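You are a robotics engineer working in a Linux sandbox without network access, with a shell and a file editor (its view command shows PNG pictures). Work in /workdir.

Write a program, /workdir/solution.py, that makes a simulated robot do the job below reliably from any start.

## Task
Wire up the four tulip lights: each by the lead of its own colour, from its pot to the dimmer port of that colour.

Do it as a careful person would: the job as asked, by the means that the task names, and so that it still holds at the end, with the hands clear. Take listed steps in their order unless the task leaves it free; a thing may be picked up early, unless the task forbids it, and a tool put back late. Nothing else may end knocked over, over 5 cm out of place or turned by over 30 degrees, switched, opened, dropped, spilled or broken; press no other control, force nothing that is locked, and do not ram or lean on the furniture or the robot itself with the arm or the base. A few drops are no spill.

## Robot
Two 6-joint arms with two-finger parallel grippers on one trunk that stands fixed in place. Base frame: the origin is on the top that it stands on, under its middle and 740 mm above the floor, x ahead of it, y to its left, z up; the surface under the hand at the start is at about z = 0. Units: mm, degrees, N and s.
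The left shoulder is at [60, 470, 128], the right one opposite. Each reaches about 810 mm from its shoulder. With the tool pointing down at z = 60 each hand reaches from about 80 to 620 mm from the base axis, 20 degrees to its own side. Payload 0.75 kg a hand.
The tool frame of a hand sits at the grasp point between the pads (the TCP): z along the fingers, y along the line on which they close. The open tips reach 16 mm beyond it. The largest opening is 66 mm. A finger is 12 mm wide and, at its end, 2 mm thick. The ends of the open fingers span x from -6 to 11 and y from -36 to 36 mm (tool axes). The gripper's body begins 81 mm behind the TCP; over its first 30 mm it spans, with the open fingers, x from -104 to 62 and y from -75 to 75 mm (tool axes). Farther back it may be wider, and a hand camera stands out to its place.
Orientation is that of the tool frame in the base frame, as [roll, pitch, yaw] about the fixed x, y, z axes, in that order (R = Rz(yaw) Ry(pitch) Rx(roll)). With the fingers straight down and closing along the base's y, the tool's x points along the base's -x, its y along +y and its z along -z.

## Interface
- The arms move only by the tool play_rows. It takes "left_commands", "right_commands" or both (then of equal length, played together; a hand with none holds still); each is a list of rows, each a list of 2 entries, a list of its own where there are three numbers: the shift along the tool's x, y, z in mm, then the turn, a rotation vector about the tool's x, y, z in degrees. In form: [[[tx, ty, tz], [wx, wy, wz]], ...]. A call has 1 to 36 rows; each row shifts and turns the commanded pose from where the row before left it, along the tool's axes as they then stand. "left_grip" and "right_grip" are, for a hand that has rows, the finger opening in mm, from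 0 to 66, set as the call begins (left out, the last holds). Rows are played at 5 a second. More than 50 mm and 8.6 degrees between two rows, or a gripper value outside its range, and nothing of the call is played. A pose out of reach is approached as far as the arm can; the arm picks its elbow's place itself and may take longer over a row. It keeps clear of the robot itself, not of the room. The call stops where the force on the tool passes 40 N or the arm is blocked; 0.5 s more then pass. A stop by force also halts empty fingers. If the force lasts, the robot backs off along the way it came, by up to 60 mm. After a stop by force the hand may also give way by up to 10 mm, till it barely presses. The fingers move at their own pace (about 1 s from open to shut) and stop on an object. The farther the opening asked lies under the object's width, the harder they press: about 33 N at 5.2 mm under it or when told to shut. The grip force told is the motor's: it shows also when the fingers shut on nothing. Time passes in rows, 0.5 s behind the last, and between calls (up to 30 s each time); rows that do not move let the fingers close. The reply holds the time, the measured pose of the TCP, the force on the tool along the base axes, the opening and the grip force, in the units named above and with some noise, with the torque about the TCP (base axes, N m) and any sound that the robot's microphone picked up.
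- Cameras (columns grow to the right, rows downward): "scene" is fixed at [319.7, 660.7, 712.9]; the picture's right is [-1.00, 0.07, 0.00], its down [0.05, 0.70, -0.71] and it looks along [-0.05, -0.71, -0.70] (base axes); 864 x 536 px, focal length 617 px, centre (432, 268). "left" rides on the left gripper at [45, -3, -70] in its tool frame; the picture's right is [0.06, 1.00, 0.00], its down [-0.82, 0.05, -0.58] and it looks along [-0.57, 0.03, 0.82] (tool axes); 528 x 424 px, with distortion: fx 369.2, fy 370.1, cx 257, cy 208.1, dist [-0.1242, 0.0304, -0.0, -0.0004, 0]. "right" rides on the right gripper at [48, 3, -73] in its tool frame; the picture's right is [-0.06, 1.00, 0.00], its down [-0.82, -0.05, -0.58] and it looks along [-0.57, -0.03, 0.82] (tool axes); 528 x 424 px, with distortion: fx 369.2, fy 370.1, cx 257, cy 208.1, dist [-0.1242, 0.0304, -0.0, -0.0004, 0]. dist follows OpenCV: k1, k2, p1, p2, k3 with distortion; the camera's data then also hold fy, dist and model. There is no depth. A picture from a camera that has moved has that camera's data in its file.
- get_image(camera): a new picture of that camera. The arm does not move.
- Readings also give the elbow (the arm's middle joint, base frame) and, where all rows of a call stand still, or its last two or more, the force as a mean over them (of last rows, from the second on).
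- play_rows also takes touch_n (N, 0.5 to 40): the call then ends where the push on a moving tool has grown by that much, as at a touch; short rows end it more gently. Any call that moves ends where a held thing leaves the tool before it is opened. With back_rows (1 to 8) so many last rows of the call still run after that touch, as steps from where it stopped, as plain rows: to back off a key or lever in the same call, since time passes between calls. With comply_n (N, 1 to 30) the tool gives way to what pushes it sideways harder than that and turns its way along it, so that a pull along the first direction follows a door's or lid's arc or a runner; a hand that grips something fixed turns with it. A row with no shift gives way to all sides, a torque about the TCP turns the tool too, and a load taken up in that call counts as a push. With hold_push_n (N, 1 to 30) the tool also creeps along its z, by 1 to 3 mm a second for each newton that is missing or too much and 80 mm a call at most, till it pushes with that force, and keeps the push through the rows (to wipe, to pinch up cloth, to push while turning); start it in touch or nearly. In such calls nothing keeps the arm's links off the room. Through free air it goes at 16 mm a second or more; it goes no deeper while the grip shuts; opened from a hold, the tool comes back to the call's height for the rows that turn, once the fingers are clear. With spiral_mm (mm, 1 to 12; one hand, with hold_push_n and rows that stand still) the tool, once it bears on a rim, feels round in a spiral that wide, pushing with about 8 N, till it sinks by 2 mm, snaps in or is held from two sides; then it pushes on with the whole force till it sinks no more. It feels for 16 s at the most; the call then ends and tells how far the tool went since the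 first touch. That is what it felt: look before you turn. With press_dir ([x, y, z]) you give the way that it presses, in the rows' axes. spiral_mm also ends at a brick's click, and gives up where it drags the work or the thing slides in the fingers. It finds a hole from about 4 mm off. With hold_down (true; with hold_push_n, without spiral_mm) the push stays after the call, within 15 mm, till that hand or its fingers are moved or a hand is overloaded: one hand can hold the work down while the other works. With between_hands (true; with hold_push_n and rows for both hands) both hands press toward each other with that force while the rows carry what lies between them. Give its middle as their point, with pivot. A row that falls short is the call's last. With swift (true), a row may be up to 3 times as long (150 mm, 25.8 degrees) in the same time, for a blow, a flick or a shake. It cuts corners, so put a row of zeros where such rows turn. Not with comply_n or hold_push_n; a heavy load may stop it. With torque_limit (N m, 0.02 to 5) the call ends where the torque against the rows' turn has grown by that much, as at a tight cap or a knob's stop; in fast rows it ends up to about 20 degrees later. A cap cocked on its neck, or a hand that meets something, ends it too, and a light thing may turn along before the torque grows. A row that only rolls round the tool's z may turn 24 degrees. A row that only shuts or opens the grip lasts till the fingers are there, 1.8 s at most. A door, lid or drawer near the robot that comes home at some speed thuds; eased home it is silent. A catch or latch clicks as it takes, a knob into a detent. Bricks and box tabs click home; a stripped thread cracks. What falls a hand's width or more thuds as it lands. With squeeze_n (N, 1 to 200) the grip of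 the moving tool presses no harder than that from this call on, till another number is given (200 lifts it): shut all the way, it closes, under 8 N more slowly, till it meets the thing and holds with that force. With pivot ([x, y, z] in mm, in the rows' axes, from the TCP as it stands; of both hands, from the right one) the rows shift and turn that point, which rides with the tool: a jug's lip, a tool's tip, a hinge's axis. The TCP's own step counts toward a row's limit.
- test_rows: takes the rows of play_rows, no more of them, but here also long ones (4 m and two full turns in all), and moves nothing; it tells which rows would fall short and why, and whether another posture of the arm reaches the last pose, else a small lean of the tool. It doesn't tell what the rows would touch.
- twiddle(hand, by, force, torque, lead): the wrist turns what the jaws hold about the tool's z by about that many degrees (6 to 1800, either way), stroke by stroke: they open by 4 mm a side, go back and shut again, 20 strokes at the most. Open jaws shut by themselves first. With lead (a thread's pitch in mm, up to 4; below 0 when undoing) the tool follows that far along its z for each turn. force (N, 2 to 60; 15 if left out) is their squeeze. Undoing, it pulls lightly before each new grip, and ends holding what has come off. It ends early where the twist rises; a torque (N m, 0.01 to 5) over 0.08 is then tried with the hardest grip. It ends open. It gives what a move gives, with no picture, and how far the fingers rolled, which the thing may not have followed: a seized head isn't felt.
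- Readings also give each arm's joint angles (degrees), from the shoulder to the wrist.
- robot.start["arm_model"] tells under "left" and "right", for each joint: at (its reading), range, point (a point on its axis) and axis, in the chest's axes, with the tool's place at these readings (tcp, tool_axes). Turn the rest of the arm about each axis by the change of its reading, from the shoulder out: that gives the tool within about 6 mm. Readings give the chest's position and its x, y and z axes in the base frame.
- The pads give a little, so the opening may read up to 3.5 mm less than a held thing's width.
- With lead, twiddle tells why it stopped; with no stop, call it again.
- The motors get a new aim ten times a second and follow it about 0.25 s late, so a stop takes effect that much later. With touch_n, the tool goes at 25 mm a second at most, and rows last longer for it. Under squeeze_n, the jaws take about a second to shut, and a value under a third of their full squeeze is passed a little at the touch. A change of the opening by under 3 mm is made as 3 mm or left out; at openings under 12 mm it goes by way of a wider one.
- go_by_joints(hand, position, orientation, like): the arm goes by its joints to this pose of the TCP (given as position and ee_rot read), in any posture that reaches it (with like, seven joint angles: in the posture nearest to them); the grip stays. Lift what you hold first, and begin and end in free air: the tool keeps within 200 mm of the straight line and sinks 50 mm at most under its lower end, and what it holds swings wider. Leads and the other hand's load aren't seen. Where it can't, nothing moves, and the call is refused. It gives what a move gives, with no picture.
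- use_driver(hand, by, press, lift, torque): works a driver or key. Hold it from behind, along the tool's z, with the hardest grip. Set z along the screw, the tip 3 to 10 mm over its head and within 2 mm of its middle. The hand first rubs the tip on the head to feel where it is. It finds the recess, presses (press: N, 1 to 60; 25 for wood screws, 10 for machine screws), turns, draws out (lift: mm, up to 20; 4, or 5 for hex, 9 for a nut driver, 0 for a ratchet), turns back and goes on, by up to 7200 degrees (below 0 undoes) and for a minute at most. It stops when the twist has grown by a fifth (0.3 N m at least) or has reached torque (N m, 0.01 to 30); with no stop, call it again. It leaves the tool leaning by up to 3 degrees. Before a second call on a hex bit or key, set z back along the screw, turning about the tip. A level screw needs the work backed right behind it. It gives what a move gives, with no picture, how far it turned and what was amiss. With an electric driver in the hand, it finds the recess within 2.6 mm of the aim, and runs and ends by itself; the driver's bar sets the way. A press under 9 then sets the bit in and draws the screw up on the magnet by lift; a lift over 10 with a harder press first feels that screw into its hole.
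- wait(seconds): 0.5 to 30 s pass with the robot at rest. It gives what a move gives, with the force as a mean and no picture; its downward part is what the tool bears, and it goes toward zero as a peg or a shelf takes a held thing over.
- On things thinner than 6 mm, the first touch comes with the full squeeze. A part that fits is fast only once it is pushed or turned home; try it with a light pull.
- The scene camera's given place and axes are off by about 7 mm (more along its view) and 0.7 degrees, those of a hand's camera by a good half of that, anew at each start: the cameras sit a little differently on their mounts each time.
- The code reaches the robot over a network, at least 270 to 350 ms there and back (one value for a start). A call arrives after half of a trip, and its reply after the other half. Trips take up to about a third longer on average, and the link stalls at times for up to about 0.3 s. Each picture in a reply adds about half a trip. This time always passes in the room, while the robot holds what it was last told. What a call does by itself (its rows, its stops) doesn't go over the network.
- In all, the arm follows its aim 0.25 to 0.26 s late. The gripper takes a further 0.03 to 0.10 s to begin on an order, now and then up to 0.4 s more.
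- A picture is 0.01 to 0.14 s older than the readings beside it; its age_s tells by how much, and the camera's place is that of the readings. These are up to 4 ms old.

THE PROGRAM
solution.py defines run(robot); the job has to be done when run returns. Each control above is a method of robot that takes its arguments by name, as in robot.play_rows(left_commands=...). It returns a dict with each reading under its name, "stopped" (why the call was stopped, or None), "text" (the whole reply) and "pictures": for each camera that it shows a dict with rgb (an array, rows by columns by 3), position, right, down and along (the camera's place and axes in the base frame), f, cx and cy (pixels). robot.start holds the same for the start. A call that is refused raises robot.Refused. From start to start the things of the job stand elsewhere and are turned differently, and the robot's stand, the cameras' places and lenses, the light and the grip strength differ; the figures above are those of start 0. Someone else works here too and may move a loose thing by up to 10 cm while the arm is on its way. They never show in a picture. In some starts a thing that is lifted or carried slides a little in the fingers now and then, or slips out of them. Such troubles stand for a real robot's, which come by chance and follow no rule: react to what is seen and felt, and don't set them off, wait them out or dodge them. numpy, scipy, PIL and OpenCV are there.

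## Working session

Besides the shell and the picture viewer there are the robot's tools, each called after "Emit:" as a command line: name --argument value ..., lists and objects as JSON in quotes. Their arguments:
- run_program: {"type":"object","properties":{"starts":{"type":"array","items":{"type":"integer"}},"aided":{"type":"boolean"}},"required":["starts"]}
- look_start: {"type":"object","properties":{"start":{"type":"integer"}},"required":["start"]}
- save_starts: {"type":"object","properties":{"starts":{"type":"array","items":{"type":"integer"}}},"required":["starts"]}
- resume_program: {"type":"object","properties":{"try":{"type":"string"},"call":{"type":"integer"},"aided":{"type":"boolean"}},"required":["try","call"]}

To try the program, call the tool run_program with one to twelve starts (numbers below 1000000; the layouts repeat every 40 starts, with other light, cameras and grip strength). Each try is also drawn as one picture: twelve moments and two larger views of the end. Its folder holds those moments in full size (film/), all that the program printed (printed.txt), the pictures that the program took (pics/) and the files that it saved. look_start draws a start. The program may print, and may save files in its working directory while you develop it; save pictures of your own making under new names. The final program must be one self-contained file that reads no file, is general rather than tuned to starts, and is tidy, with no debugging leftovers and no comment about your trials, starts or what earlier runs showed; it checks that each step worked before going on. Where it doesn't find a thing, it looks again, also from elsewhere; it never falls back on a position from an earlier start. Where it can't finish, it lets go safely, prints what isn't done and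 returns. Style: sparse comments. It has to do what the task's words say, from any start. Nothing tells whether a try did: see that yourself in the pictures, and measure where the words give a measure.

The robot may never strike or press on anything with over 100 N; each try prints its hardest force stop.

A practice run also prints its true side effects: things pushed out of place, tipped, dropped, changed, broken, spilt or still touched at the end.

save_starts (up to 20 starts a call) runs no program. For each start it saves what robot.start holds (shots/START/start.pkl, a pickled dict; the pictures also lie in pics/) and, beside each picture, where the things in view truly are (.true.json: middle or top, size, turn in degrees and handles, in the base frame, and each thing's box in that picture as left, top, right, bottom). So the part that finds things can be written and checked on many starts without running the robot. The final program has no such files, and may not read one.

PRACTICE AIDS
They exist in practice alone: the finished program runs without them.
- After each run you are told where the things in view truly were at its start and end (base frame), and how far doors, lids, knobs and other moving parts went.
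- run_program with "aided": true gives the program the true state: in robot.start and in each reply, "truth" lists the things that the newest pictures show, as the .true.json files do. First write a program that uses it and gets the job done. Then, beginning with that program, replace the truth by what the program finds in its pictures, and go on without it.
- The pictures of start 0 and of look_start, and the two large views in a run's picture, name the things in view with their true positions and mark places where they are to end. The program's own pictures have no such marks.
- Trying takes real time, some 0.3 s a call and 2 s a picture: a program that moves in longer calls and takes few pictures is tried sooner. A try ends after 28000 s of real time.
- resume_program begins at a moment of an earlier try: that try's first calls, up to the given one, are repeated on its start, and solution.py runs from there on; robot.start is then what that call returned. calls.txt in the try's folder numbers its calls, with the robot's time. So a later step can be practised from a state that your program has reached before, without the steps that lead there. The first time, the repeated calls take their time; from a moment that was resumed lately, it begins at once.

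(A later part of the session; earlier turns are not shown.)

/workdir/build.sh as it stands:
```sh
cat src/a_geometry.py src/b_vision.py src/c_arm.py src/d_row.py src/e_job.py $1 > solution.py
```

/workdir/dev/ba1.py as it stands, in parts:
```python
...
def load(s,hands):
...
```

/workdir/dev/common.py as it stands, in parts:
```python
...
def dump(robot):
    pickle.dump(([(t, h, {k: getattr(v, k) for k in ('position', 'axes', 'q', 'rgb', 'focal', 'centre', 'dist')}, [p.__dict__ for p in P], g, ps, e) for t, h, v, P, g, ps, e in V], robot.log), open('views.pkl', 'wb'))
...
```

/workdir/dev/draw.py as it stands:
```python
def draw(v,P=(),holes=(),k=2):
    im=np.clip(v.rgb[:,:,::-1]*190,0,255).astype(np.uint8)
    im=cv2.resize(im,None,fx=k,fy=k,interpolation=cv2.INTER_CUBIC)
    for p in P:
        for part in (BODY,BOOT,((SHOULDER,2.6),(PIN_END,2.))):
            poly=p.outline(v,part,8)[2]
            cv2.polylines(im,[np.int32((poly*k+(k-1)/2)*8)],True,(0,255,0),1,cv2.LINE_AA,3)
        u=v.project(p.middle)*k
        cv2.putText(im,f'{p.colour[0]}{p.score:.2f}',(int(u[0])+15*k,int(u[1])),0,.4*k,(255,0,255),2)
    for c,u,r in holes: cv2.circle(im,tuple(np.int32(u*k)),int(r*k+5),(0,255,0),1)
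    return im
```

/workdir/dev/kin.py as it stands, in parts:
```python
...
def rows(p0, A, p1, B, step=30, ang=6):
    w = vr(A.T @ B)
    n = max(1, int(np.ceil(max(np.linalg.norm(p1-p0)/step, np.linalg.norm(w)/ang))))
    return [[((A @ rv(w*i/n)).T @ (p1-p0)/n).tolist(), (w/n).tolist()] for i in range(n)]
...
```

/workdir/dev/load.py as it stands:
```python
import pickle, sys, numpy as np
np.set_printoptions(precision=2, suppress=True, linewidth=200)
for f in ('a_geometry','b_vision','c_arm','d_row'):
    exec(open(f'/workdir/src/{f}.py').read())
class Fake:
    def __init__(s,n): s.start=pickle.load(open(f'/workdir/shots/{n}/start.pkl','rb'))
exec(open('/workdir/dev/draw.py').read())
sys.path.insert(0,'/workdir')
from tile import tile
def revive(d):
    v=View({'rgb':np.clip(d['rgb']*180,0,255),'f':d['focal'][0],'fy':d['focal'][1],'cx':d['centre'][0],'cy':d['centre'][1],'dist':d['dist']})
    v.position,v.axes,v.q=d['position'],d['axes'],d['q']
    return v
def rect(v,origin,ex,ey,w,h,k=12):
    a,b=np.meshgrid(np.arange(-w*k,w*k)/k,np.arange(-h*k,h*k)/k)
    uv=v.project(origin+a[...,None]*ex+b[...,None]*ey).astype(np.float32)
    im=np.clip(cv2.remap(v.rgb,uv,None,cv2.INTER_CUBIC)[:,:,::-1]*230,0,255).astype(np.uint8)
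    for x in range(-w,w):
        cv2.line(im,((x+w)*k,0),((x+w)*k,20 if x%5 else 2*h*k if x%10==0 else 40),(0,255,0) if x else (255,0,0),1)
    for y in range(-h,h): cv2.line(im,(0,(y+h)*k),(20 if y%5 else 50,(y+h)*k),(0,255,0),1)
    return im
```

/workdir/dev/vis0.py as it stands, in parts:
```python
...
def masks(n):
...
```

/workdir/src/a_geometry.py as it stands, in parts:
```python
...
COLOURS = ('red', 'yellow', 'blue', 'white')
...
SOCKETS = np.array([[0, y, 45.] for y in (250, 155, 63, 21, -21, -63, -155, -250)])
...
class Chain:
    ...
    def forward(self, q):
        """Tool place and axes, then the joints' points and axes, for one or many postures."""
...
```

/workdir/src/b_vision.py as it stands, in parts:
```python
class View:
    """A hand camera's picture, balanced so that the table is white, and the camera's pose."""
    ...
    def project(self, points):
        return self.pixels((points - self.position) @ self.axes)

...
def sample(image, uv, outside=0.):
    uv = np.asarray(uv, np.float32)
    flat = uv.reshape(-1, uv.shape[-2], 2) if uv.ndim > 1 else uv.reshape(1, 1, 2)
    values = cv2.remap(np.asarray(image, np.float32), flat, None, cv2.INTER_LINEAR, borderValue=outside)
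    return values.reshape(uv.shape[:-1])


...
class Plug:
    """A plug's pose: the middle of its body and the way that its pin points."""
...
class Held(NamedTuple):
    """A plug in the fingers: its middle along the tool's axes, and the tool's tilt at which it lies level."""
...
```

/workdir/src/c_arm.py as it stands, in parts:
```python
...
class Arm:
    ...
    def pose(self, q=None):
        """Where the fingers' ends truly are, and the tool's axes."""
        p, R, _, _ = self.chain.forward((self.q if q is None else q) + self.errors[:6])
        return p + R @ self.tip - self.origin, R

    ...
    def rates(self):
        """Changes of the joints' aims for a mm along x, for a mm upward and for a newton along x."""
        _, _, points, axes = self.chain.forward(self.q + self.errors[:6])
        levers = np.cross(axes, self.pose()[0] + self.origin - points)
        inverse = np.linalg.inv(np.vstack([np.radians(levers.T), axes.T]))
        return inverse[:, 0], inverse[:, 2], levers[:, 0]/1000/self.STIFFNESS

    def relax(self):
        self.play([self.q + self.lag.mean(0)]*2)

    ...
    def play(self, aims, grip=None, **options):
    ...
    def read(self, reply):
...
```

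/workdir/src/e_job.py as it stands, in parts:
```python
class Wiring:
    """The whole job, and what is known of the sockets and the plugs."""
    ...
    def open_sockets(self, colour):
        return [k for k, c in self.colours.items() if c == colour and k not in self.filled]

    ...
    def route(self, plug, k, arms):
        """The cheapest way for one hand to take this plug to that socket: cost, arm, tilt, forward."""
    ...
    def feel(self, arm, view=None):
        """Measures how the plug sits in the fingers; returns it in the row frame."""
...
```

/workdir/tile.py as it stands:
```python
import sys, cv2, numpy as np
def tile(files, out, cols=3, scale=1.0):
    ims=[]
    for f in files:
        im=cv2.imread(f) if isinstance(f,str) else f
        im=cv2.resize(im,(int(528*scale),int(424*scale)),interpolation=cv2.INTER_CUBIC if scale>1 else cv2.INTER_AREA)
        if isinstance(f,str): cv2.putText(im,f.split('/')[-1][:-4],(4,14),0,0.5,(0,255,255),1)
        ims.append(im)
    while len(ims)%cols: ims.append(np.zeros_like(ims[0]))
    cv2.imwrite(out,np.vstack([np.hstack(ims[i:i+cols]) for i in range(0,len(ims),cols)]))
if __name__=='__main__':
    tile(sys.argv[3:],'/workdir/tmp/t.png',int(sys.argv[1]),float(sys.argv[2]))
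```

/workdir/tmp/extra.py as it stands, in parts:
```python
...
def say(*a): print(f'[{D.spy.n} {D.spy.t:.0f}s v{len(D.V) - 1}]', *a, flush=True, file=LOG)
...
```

Emit:
resume_program --try "013_start1" --call 104 --aided true

```text
start 1: the program crashed; ended at 272 s after 69 calls; force stops 1, the hardest at 40 N; side effects: tulip white lead b is still touched; tulip white lead is still touched; picture: runs/015_start1/film.png
truly, at the start (base frame, mm): red lead middle [196.0, 272.0, 3.0]; red plug middle [308.0, 297.0, 7.0], turned -95.0 degrees; red plug middle [301.0, 225.0, 7.0], turned -95.0 degrees; white lead middle [249.0, 95.0, 3.0]; white plug middle [362.0, 115.0, 7.0], turned -98.0 degrees; white plug middle [351.0, 44.0, 7.0], turned -98.0 degrees; yellow lead middle [227.0, -104.0, 3.0]; yellow plug middle [320.0, -38.0, 7.0], turned -73.0 degrees; yellow plug middle [341.0, -107.0, 7.0], turned -73.0 degrees; blue lead middle [205.0, -231.0, 3.0]; blue plug middle [309.0, -184.0, 7.0], turned -84.0 degrees; blue plug middle [317.0, -255.0, 7.0], turned -84.0 degrees
truly, at the end (base frame, mm): red lead middle [196.0, 272.0, 3.0]; red plug middle [308.0, 297.0, 7.0], turned -95.0 degrees; red plug middle [301.0, 225.0, 7.0], turned -95.0 degrees; white lead middle [287.0, 78.0, 20.0]; white plug middle [386.0, 185.0, 45.0], turned -90.0 degrees; white plug middle [382.0, -31.0, 45.0], turned -95.0 degrees; yellow lead middle [227.0, -104.0, 3.0]; yellow plug middle [320.0, -38.0, 7.0], turned -73.0 degrees; yellow plug middle [341.0, -107.0, 7.0], turned -73.0 degrees; blue lead middle [205.0, -231.0, 3.0]; blue plug middle [309.0, -184.0, 7.0], turned -84.0 degrees; blue plug middle [317.0, -255.0, 7.0], turned -84.0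 degrees
Traceback (most recent call last):
  File "solution.py", line 1134, in run
    try: _run(D.spy)
         ~~~~^^^^^^^
  File "solution.py", line 1168, in _run
    arm.play([aim + along*(advance + 1.5) + give*force]*3)
    ~~~~~~~~^^^^^^^^^^^^^^^^^^^^^^^^^^^^^^^^^^^^^^^^^^^^^^
  File "solution.py", line 1073, in new
    try: r = old(self, *a, **k)
             ~~~^^^^^^^^^^^^^^^
  File "solution.py", line 614, in play
    self.read(self.robot.play_rows(**{self.side + '_commands': rows[first:first + 36]}, **options))
    ~~~~~~~~~^^^^^^^^^^^^^^^^^^^^^^^^^^^^^^^^^^^^^^^^^^^^^^^^^^^^^^^^^^^^^^^^^^^^^^^^^^^^^^^^^^^^^^
  File "solution.py", line 634, in read
    raise Stopped(reply['stopped'])
<run_path>.Stopped: stopped in row 2 (right hand): the force on the tool passed its limit at 40 N (the readings are from after the stop); the commanded pose is now the measured one
```

```bash
cd /workdir; tail -n 22 runs/015_start1/log.txt | cut -c1-220; ls runs/015_start1
```

```text
[34 226s v11]   plugs 
[34 226s v11] bearings right [  0.53   0.27  -0.34  -1.43  -0.03   0.72   0.68  -0.21   0.12  -0.17   0.01   0.01 400.32  28.98  -0.07] [ 4.36  0.07 16.04] [ -0.67 -15.03  97.93]
[34 226s v11] colours {0: 'red', 1: 'white', 2: 'yellow', 3: 'red', 4: 'blue', 5: 'white', 6: 'yellow', 7: 'blue'} [[0.7, 0.0, 0.0, 0.0], [0.0, 0.0, 0.0, 1.0], [0.0, 4.0, 0.0, 0.0], [5.0, 0.0, 0.0, 0.0], [0.0, 0.0, 6.0, 
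[36 231s v12]   holes 4:[ 0.4 -0. ]
[36 231s v12] white [-17.52 -63.11  45.1 ] h0.4 r0.2 s0.84 T[-0.76  1.1  -0.17] h0 r0 z[38.0, 52.0]
[42 244s v12]   approach 0.62
[44 246s v13] white [-18.26 -62.74  45.45] h0.2 r-0.1 s0.89 T[-0.03  0.73 -0.52] h0 r0 z[38.0, 52.0] [-39.59 -60.94  43.73]
[45 248s v13] gap 4.9 [ -8.12 -15.86   0.18]
[46 248s v14] white [-16.04 -63.31  45.02] h1.1 r-2.3 s0.19 T[-2.24  2.3  -0.09] h-3 r0 z[38.0, 52.0] [-39.25 -60.04  44.49]
[48 250s v15] 0 [-39.12 -59.94  44.52] [-10.69 -18.14   0.43] 4.9 white [-15.89 -63.36  44.79] h1.1 r-1.0 s0.19 T[-2.4   2.35  0.14] h-4 r1 z[37.0, 52.0] [-20.33  -3.31  11.28]
[50 252s v16] 0 [-39.1  -59.84  44.5 ] [-10.3  -16.57   1.17] 4.9 white [-16.24 -63.1   45.38] h0.5 r-2.7 s0.27 T[-2.04  2.09 -0.45] h-4 r1 z[37.0, 52.0] [-20.32  -3.12  10.54]
[52 254s v17] 5 [-39.44 -59.68  44.24] [-9.34 -2.9   4.55] 4.9 white [-16.25 -62.88  45.05] h0.7 r-2.4 s0.25 T[-2.03  2.86 -0.12] h-4 r1 z[37.0, 52.0] [-20.59  -3.05  10.74]
[54 256s v18] 10 [-39.46 -59.56  44.02] [-14.46  -5.53   2.68] 4.9 white [-15.99 -62.87  44.75] h0.8 r-1.7 s0.21 T[-2.29  2.86  0.18] h-4 r1 z[37.0, 52.0] [-20.79  -3.17  10.95]
[56 258s v19] 14 [-39.46 -59.52  43.92] [-16.76  -1.32   3.54] 4.9 white [-16.24 -62.8   44.86] h0.8 r-1.8 s0.22 T[-2.04  2.78 -0.93] h-4 r2 z[37.0, 52.0] [-20.67  -3.15  10.64]
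[58 260s v20] 18 [-39.35 -59.44  43.83] [-18.99  -0.26   4.26] 4.9 white [-16.1  -62.67  44.82] h0.7 r-1.9 s0.24 T[-2.18  2.66 -0.89] h-4 r2 z[37.0, 52.0] [-20.74  -3.09  10.62]
[60 262s v21] 21 [-39.36 -59.35  43.72] [-24.33  -2.86   3.08] 4.9 white [-16.09 -62.88  44.33] h1.6 r0.4 s0.20 T[-2.19  2.87 -0.4 ] h-4 r2 z[36.0, 52.0] [-20.56  -3.42  10.95]
[62 264s v22] 24 [-39.28 -59.24  43.68] [-26.7   -2.61   3.54] 4.9 white [-15.99 -62.59  44.68] h0.6 r-1.4 s0.24 T[-2.29  2.57 -0.75] h-4 r2 z[36.0, 52.0] [-20.77  -3.23  10.61]
[64 266s v23] 27 [-39.18 -59.13  43.49] [-32.63 -11.8    0.01] 4.9 white [-16.38 -62.54  44.69] h0.7 r-1.3 s0.23 T[-1.9   2.53 -0.76] h-5 r2 z[36.0, 52.0] [-20.44  -3.3   10.19]
[66 268s v24] 29 [-39.08 -58.91  43.49] [-30.63  -4.44   2.96] 4.9 white [-16.43 -62.37  44.68] h0.9 r-1.1 s0.25 T[-1.85  2.36 -0.75] h-5 r2 z[36.0, 52.0] [-20.31  -3.34  10.13]
[68 270s v25] 31 [-39.06 -58.96  43.82] [-35.65 -14.75  -0.77] 4.9 white [-15.81 -62.7   44.88] h1.9 r-2.7 s0.25 T[-2.47  2.68 -0.95] h-5 r2 z[37.0, 52.0] [-20.77  -3.59  10.55]
   >> 69 stopped in row 2 (right hand): the force on the tool passed its limit at 40 N (the readings are from after the stop); the commanded pose is now the measured one
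[69 272s v25] END home [] real 129s cpu 7s
calls.txt
film
film.png
log.txt
pics
printed.txt
solution.py
v000_get_bearings.jpg
v001_look_at.jpg
v002_look_at.jpg
v003_look_at.jpg
v004_look_at.jpg
v005_look_at.jpg
v006_get_bearings.jpg
v007_look_at.jpg
v008_look_at.jpg
v009_look_at.jpg
v010_look_at.jpg
v011_look_at.jpg
v012_look_at.jpg
v013__run.jpg
v014__run.jpg
v015__run.jpg
v016__run.jpg
v017__run.jpg
v018__run.jpg
v019__run.jpg
v020__run.jpg
v021__run.jpg
v022__run.jpg
v023__run.jpg
v024__run.jpg
v025__run.jpg
views.pkl
```

```bash
cd /workdir; cat > tmp/a.py <<'E'
import cv2, numpy as np, glob
fs=[glob.glob(f'runs/015_start1/v{n:03d}*')[0] for n in (12,13,14,25)]
ims=[cv2.resize(cv2.imread(f)[0:520,260:800],None,fx=.72,fy=.72,interpolation=cv2.INTER_AREA) for f in fs]
cv2.imwrite('tmp/t.png',np.hstack(ims))
E
python3 tmp/a.py
```

```text
(no output)
```

View /workdir/tmp/t.png

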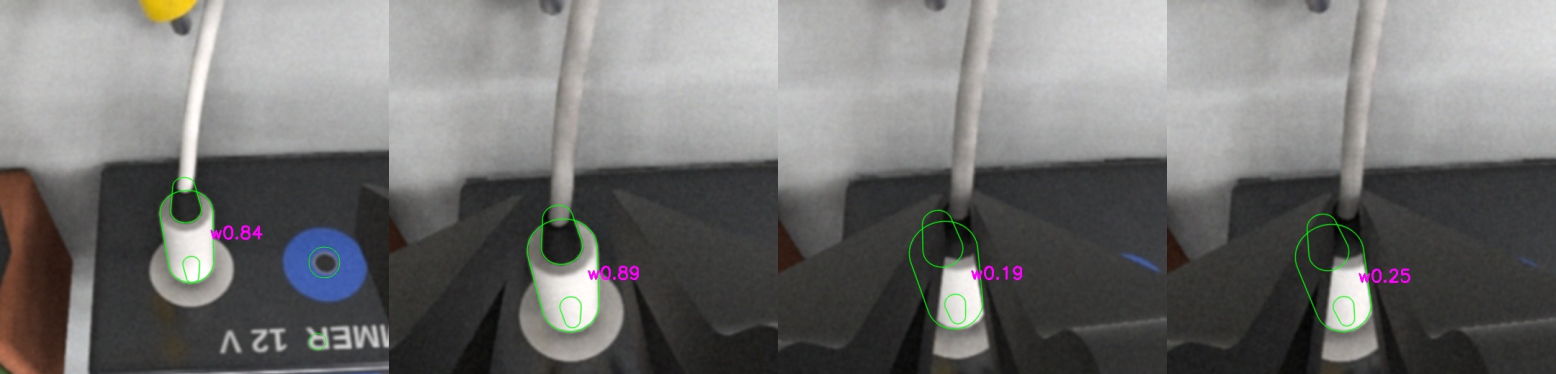

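```bash
cd /workdir; cat > dev/x2.py <<'E'

def _run(robot):
    now = robot.start
    robot.start = pickle.load(open('/workdir/shots/1/start.pkl', 'rb'))
    job = Wiring(robot); arm = job.active = job.arms[0]
    V, log, moves, fingers = pickle.load(open('/workdir/runs/013_start1/views.pkl', 'rb'))
    arm.errors = np.array([0.62, 0.05, 0.18, -2.03, -0.62, 1.25, 1.78, 4.63, 0.26, -0.02, 0.34, 0.19, 400.56, 31.17, -1.61]); arm.finger_end = np.array([-2.52, -19.82, 98.42])
    arm.read({**now, 'stopped': None})
    M = {m[2]: m for m in moves}
    arm.aim = M[100][3][-1]; arm.command = arm.chain.forward(arm.aim)[:2]
    job.held = Held('white', np.array([3.93, .1, -7.37]), 30.7)
    job.feel(arm)
    along, up, give = arm.rates()
    base = arm.aim
    arm.heard = ''
    for extra, ahead in ((6, .5), (10, 1), (14, 1.5), (18, 2)):
        try:
            arm.play([base, base, base + give*extra + along*ahead, base + give*extra + along*ahead, base, base - give*5])
        except Stopped as e: say(e)
        say(extra, arm.pose()[0], arm.force, arm.gap); job.feel(arm)
        if 'snap' in arm.heard: break
    arm.relax(); job.feel(arm)
E
cat dev/hooks.py dev/x2.py > tmp/extra.py; sh build.sh tmp/extra.py
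```

```text
(no output)
```

Emit:
resume_program --try "013_start1" --call 100 --aided true

```text
start 1: the program ran to its end; ended at 173 s after 11 calls; force stops 3, the hardest at 40 N; side effects: tulip white lead b is still touched; picture: runs/016_start1/film.png
truly, at the start (base frame, mm): red lead middle [196.0, 272.0, 3.0]; red plug middle [308.0, 297.0, 7.0], turned -95.0 degrees; red plug middle [301.0, 225.0, 7.0], turned -95.0 degrees; white lead middle [249.0, 95.0, 3.0]; white plug middle [362.0, 115.0, 7.0], turned -98.0 degrees; white plug middle [351.0, 44.0, 7.0], turned -98.0 degrees; yellow lead middle [227.0, -104.0, 3.0]; yellow plug middle [320.0, -38.0, 7.0], turned -73.0 degrees; yellow plug middle [341.0, -107.0, 7.0], turned -73.0 degrees; blue lead middle [205.0, -231.0, 3.0]; blue plug middle [309.0, -184.0, 7.0], turned -84.0 degrees; blue plug middle [317.0, -255.0, 7.0], turned -84.0 degrees
truly, at the end (base frame, mm): red lead middle [196.0, 272.0, 3.0]; red plug middle [308.0, 297.0, 7.0], turned -95.0 degrees; red plug middle [301.0, 225.0, 7.0], turned -95.0 degrees; white lead middle [289.0, 76.0, 20.0]; white plug middle [386.0, 185.0, 45.0], turned -90.0 degrees; white plug middle [385.0, -33.0, 45.0], turned -90.0 degrees; yellow lead middle [227.0, -104.0, 3.0]; yellow plug middle [320.0, -38.0, 7.0], turned -73.0 degrees; yellow plug middle [341.0, -107.0, 7.0], turned -73.0 degrees; blue lead middle [205.0, -231.0, 3.0]; blue plug middle [309.0, -184.0, 7.0], turned -84.0 degrees; blue plug middle [317.0, -255.0, 7.0], turned -84.0 degrees
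```

```bash
cd /workdir; tail -n 22 runs/016_start1/log.txt | cut -c1-220
```

```text
[1 0s v0]   held [ 3.92  0.1  -7.36] 30.7 gap 12.5 | white [-17.22 -63.35  45.5 ] h0.5 r-0.4 s0.91 T[-1.34 -0.82  1.11] h0 r0 z[38.0, 52.0]
   >> 2 stopped in row 4 (left hand): the force on the tool passed its limit at 40 N (the readings are from after the stop); the commanded pose is now the measured one
[2 163s v0] stopped in row 4 (left hand): the force on the tool passed its limit at 40 N (the readings are from after the stop); the commanded pose is now the measured one
[2 163s v0] 6 [-10.2  -62.88  41.25] [ 1.6 -3.8  0.3] 12.5
[3 163s v1]   held [ 3.93  0.07 -7.37] 30.7 gap 12.5 | white [-17.3  -63.26  45.56] h0.4 r-0.3 s0.91 T[-1.26 -0.91  1.05] h0 r0 z[38.0, 52.0]
   >> 4 stopped in row 5 (left hand): the force on the tool passed its limit at 40 N (the readings are from after the stop); the commanded pose is now the measured one
[4 165s v1] stopped in row 5 (left hand): the force on the tool passed its limit at 40 N (the readings are from after the stop); the commanded pose is now the measured one
[4 165s v1] 10 [-10.09 -62.96  41.36] [ 1.  -0.1 -0.9] 12.5
[5 165s v2]   held [ 3.94  0.07 -7.4 ] 30.7 gap 12.5 | white [-17.21 -63.25  45.59] h0.5 r-0.3 s0.92 T[-1.35 -0.92  1.02] h0 r0 z[38.0, 52.0]
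[6 168s v2] 14 [ -8.55 -62.89  41.49] [-20.7   4.7  -4.1] 12.5
[7 168s v3]   held [ 4.01  0.06 -7.41] 31.7 gap 12.5 | white [-15.81 -63.12  45.84] h0.5 r-1.1 s0.91 T[-1.75 -1.05  0.77] h0 r-1 z[38.0, 53.0]
   >> 8 heard: snap
   >> 8 stopped in row 5 (left hand): the force on the tool passed its limit at 40 N (the readings are from after the stop); the commanded pose is now the measured one
[8 170s v3] stopped in row 5 (left hand): the force on the tool passed its limit at 40 N (the readings are from after the stop); the commanded pose is now the measured one
[8 170s v3] 18 [ -6.8  -62.89  41.53] [-3.   8.5 -1.7] 12.5
[9 170s v4]   held [ 4.06  0.06 -7.42] 32.0 gap 12.5 | white [-14.07 -62.98  46.12] h0.3 r-1.2 s0.90 T[-1.49 -1.19  0.49] h0 r-1 z[38.0, 53.0]
[11 172s v5]   held [ 4.06  0.06 -7.41] 32.1 gap 12.5 | white [-14.1  -62.97  46.15] h0.3 r-1.3 s0.90 T[-1.46 -1.2   0.46] h0 r-1 z[38.0, 53.0]
[11 172s v5] END home [] real 17s cpu 1s
```

```bash
cd /workdir; cat > tmp/a.py <<'E'
exec(open('/workdir/dev/load.py').read()); exec(open('/workdir/src/e_job.py').read())
lay=pickle.load(open('tmp/lay.pkl','rb')); rows=pickle.load(open('tmp/rows.pkl','rb'))
print(type(lay), lay[1], rows[1])
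E
python3 tmp/a.py; cat dev/rows.py
```

```text
<class 'dict'> [('red', np.float64(308.0), np.float64(297.0), -5.0), ('red', np.float64(301.0), np.float64(225.0), -5.0), ('white', np.float64(362.0), np.float64(115.0), -8.0), ('white', np.float64(351.0), np.float64(44.0), -8.0), ('yellow', np.float64(320.0), np.float64(-38.0), 17.0), ('yellow', np.float64(341.0), np.float64(-107.0), 17.0), ('blue', np.float64(309.0), np.float64(-184.0), 6.0), ('blue', np.float64(317.0), np.float64(-255.0), 6.0)] (np.float64(408.0), np.float64(-8.0), 0)
import sys,pickle
sys.path.insert(0,'dev');sys.path.insert(0,'.')
from kin import *; from vis0 import *
def proj(p,X):
    c=(X-p['position'])@np.array([p['right'],p['down'],p['along']]).T
    return c[...,:2]/c[...,2:]*p['f']+[p['cx'],p['cy']]
ims=[];out={}
for s in range(40):
    d=pickle.load(open(f'shots/{s}/start.pkl','rb'));p=d['pictures']['scene']
    m=masks(balance(p['rgb']))
    g=np.stack(np.meshgrid(np.arange(250,600,2.),np.arange(-300,250,2.),indexing='ij'),-1)
    uv=proj(p,np.dstack([g,np.full(g.shape[:2],78.)])).astype(np.float32)
    M={k:cv2.blur(cv2.remap(v.astype(np.float32),uv[...,0],uv[...,1],1),(7,10)) for k,v in m.items()}
    best=(0,)
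    for yaw in (0,):
        sc=0
        for k,y in (('yellow',63),('red',21),('blue',-21),('white',-63)):
            sc=sc+np.sqrt(np.clip(ndi.shift(M[k],(y*np.sin(np.radians(yaw))/2,-y*np.cos(np.radians(yaw))/2),order=1),0,1))
        i=np.unravel_index(sc.argmax(),sc.shape)
        if sc[i]>best[0]: best=(sc[i],g[i],yaw)
    print(s,best,d['right_elbow']); out[s]=(best[1][0]-14,best[1][1],best[2])
    g=np.stack(np.meshgrid(np.arange(760,-160,-3.),np.arange(-380,-880,-3.),indexing='ij'),-1)
    uv=proj(p,np.dstack([g,np.zeros(g.shape[:2])])).astype(np.float32)
    im=cv2.remap(p['rgb'][:,:,::-1].copy(),uv[...,0],uv[...,1],1)
    for y in (-575,-675): im[::4,int((-380-y)/3)]=(0,0,255)
    cv2.putText(im,f'{s}:{best[1][1]:.0f}',(3,20),0,.6,(0,255,255),2);ims.append(im)
cv2.imwrite('tmp/t.png',np.vstack([np.hstack(ims[i:i+10]) for i in range(0,40,10)]))
pickle.dump(out,open('tmp/rows.pkl','wb'))
```

```bash
cd /workdir; cat > dev/routes.py <<'E'
exec(open('/workdir/dev/load.py').read()); exec(open('/workdir/src/e_job.py').read())
lay=pickle.load(open('tmp/lay.pkl','rb')); rows=pickle.load(open('tmp/rows.pkl','rb'))
COL={0: 'red', 1: 'white', 2: 'yellow', 3: 'red', 4: 'blue', 5: 'white', 6: 'yellow', 7: 'blue'}
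def origin(n):
    p=Fake(n).start['pictures']['scene']; v=View(p); v.position=np.array(p['position']); v.axes=np.array([p['right'],p['down'],p['along']]).T
    o=np.array([rows[n][0]-7,rows[n][1]+38,0])
    g=np.stack(np.meshgrid(np.arange(-70,70,3.),np.arange(-90,90,3.),[0.],indexing='ij'),-1)[:,:,0]+o
    sc=0
    for c,pt,s in (('red',(66,250,205),14),('yellow',(68,-155,230),10),('clay',(38,284,32),14),('yellow',(0,63,45),1.5),('red',(0,21,45),1.5)):
        sc=sc+sample(cv2.GaussianBlur(v.masks[c].astype(np.float32),(0,0),s),v.project(g+pt))
    return g[np.unravel_index(sc.argmax(),sc.shape)]
if __name__=='__main__':
  O={}
  for n in range(40):
    job=Wiring(Fake(n)); o=O[n]=origin(n); job.colours=COL
    for a in job.arms: a.errors[12:]=o
    out=[]
    for c in COLOURS:
        P=sorted([Plug(c,np.array([x,y,7])-o,h) for cc,x,y,h in lay[n] if cc==c],key=lambda p:p.middle[1])
        ks=sorted(job.open_sockets(c),key=lambda k:SOCKETS[k,1])
        for p,k in zip(P,ks):
            r=job.route(p,k,job.arms)
            if r[0]>3: out.append(f'{c[0]}{k}({p.middle[0]:.0f},{p.middle[1]:.0f},h{p.heading:.0f}):{r[0]:.0f}'+(f'{r[1].side[0]}{r[2]}' if r[1] else ''))
    print(n,o[:2],' '.join(out))
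  pickle.dump(O,open('tmp/origins.pkl','wb'))
E
time python3 dev/routes.py
```

```text
0 [472.  -5.] w5(-48,121,h-2):6l30
1 [403.   6.] 
2 [405. -46.] 
3 [ 473. -106.] r3(-67,358,h7):6l30
4 [398.  32.] r3(-92,223,h-36):4l24 r0(-50,281,h-36):9l24 y6(-57,-17,h-33):6l30 y2(-18,44,h-33):8l35
5 [405. -32.] 
6 [470. -60.] r3(-65,290,h10):4l30 w5(-84,64,h-27):5r30
7 [432. -23.] 
8 [403. -37.] 
9 [405. -19.] 
10 [465. -41.] w5(-76,77,h-25):8l30
11 [463. -30.] b4(-14,-193,h-21):6r30
12 [352.  27.] 
13 [405. -62.] 
14 [344. -79.] 
15 [485.  -3.] 
16 [403. -26.] b7(-59,-246,h22):3r30 w5(-44,115,h-10):4l30
17 [453. -94.] r3(-152,187,h-22):5l30
18 [ 341. -117.] r3(-32,232,h-24):4l30 r0(-3,298,h-24):6l30
19 [468.  -5.] r3(-84,288,h-31):4l24 w5(-123,82,h-13):5l30
20 [391.  22.] 
21 [363.  26.] 
22 [463. -59.] r3(-42,221,h14):4l30
23 [400.   0.] 
24 [468. -62.] r3(-191,212,h-24):4l30 b7(-103,-213,h27):7r24 w5(-101,134,h5):5r30
25 [406. -45.] 
26 [374.  11.] b4(4,-221,h-37):inf
27 [ 319. -140.] r3(-65,246,h7):4l30 y2(6,-59,h-26):inf
28 [ 431. -106.] r3(-99,185,h3):4r30 b7(-52,-234,h32):4r30 b4(-90,-173,h32):4r24
29 [359. -14.] b7(-86,-305,h7):9r24
30 [454. -98.] r3(-164,212,h-4):6l30 b7(-35,-265,h9):4r30
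31 [450.  10.] w5(-147,35,h-29):4l30
32 [411. -33.] w5(-82,74,h-29):5l30
33 [471. -62.] r3(-177,236,h-35):6l30 r0(-137,295,h-35):7l24 b7(-66,-259,h12):3r30 w5(-76,120,h-2):8r30
34 [387. -68.] b7(-26,-325,h1):4r30
35 [447.  47.] w1(-2,189,h-19):inf
36 [404. -29.] 
37 [407. -59.] w5(-61,162,h0):6l30
38 [394.  47.] 
39 [391. -83.] 
real	0m6.308s
user	0m6.255s
sys	0m0.197s
```

```bash
cd /workdir; python3 tile.py 3 1 runs/013_start1/v039*.jpg runs/013_start1/v040*.jpg runs/013_start1/v041*.jpg runs/013_start1/v021*.jpg runs/013_start1/v054*.jpg runs/013_start1/v057*.jpg
```

```text
(no output)
```

View /workdir/tmp/t.png

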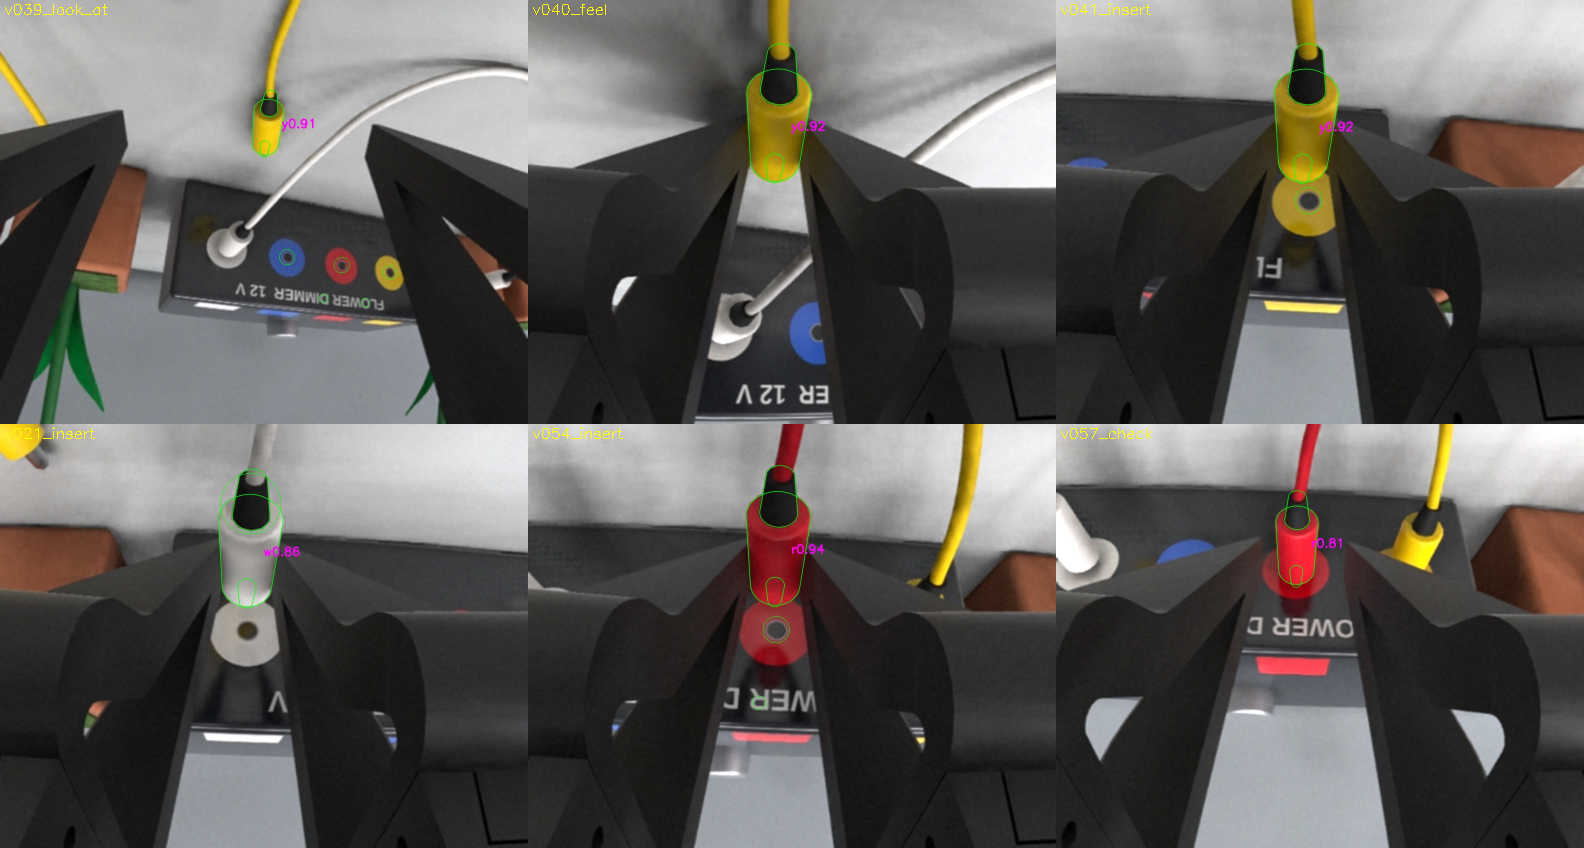

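```bash
cd /workdir; python3 - <<'E'
import json,glob
for n in range(40):
    fs=glob.glob(f'shots/{n}/pics/*scene*.true.json')
    d=json.load(open(fs[0])); T=d if isinstance(d,list) else d.get('things',d)
    if n==4: print([t for t in T if 'lead' in t['name']][0])
    print(n,[t.get('foot_top_z') for t in T if 'lead' in t['name']], end=' | ')
E
```

```text
0 [None, None, None, None] | 1 [None, None, None, None] | 2 [None, None, None, None] | 3 [None, None, None, None] | {'name': 'red lead', 'centre': [240.0, 348.0, 3.0], 'corners': [[176.0, 337.0, 2.0], [289.0, 268.0, 7.0], [331.0, 326.0, 7.0], [226.0, 413.0, 2.0]], 'top_z': 7.0, 'box': [249, 198, 331, 266]}
4 [None, None, None, None] | 5 [None, None, None, None] | 6 [None, None, None, None] | 7 [None, None, None, None] | 8 [None, None, None, None] | 9 [None, None, None, None] | 10 [None, None, None, None] | 11 [None, None, None, None] | 12 [None, None, None, None] | 13 [None, None, None, None] | 14 [None, None, None, None] | 15 [None, None, None, None] | 16 [None, None, None, None] | 17 [None, None, None, None] | 18 [None, None, None, None] | 19 [None, None, None, None] | 20 [None, None, None, None] | 21 [None, None, None, None] | 22 [None, None, None, None] | 23 [None, None, None, None] | 24 [None, None, None, None] | 25 [None, None, None, None] | 26 [None, None, None, None] | 27 [None, None, None, None] | 28 [None, None, None, None] | 29 [None, None, None, None] | 30 [None, None, None, None] | 31 [None, None, None, None] | 32 [None, None, None, None] | 33 [None, None, None, None] | 34 [None, None, None, None] | 35 [None, None, None, None] | 36 [None, None, None, None] | 37 [None, None, None, None] | 38 [None, None, None, None] | 39 [None, None, None, None] | 
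```

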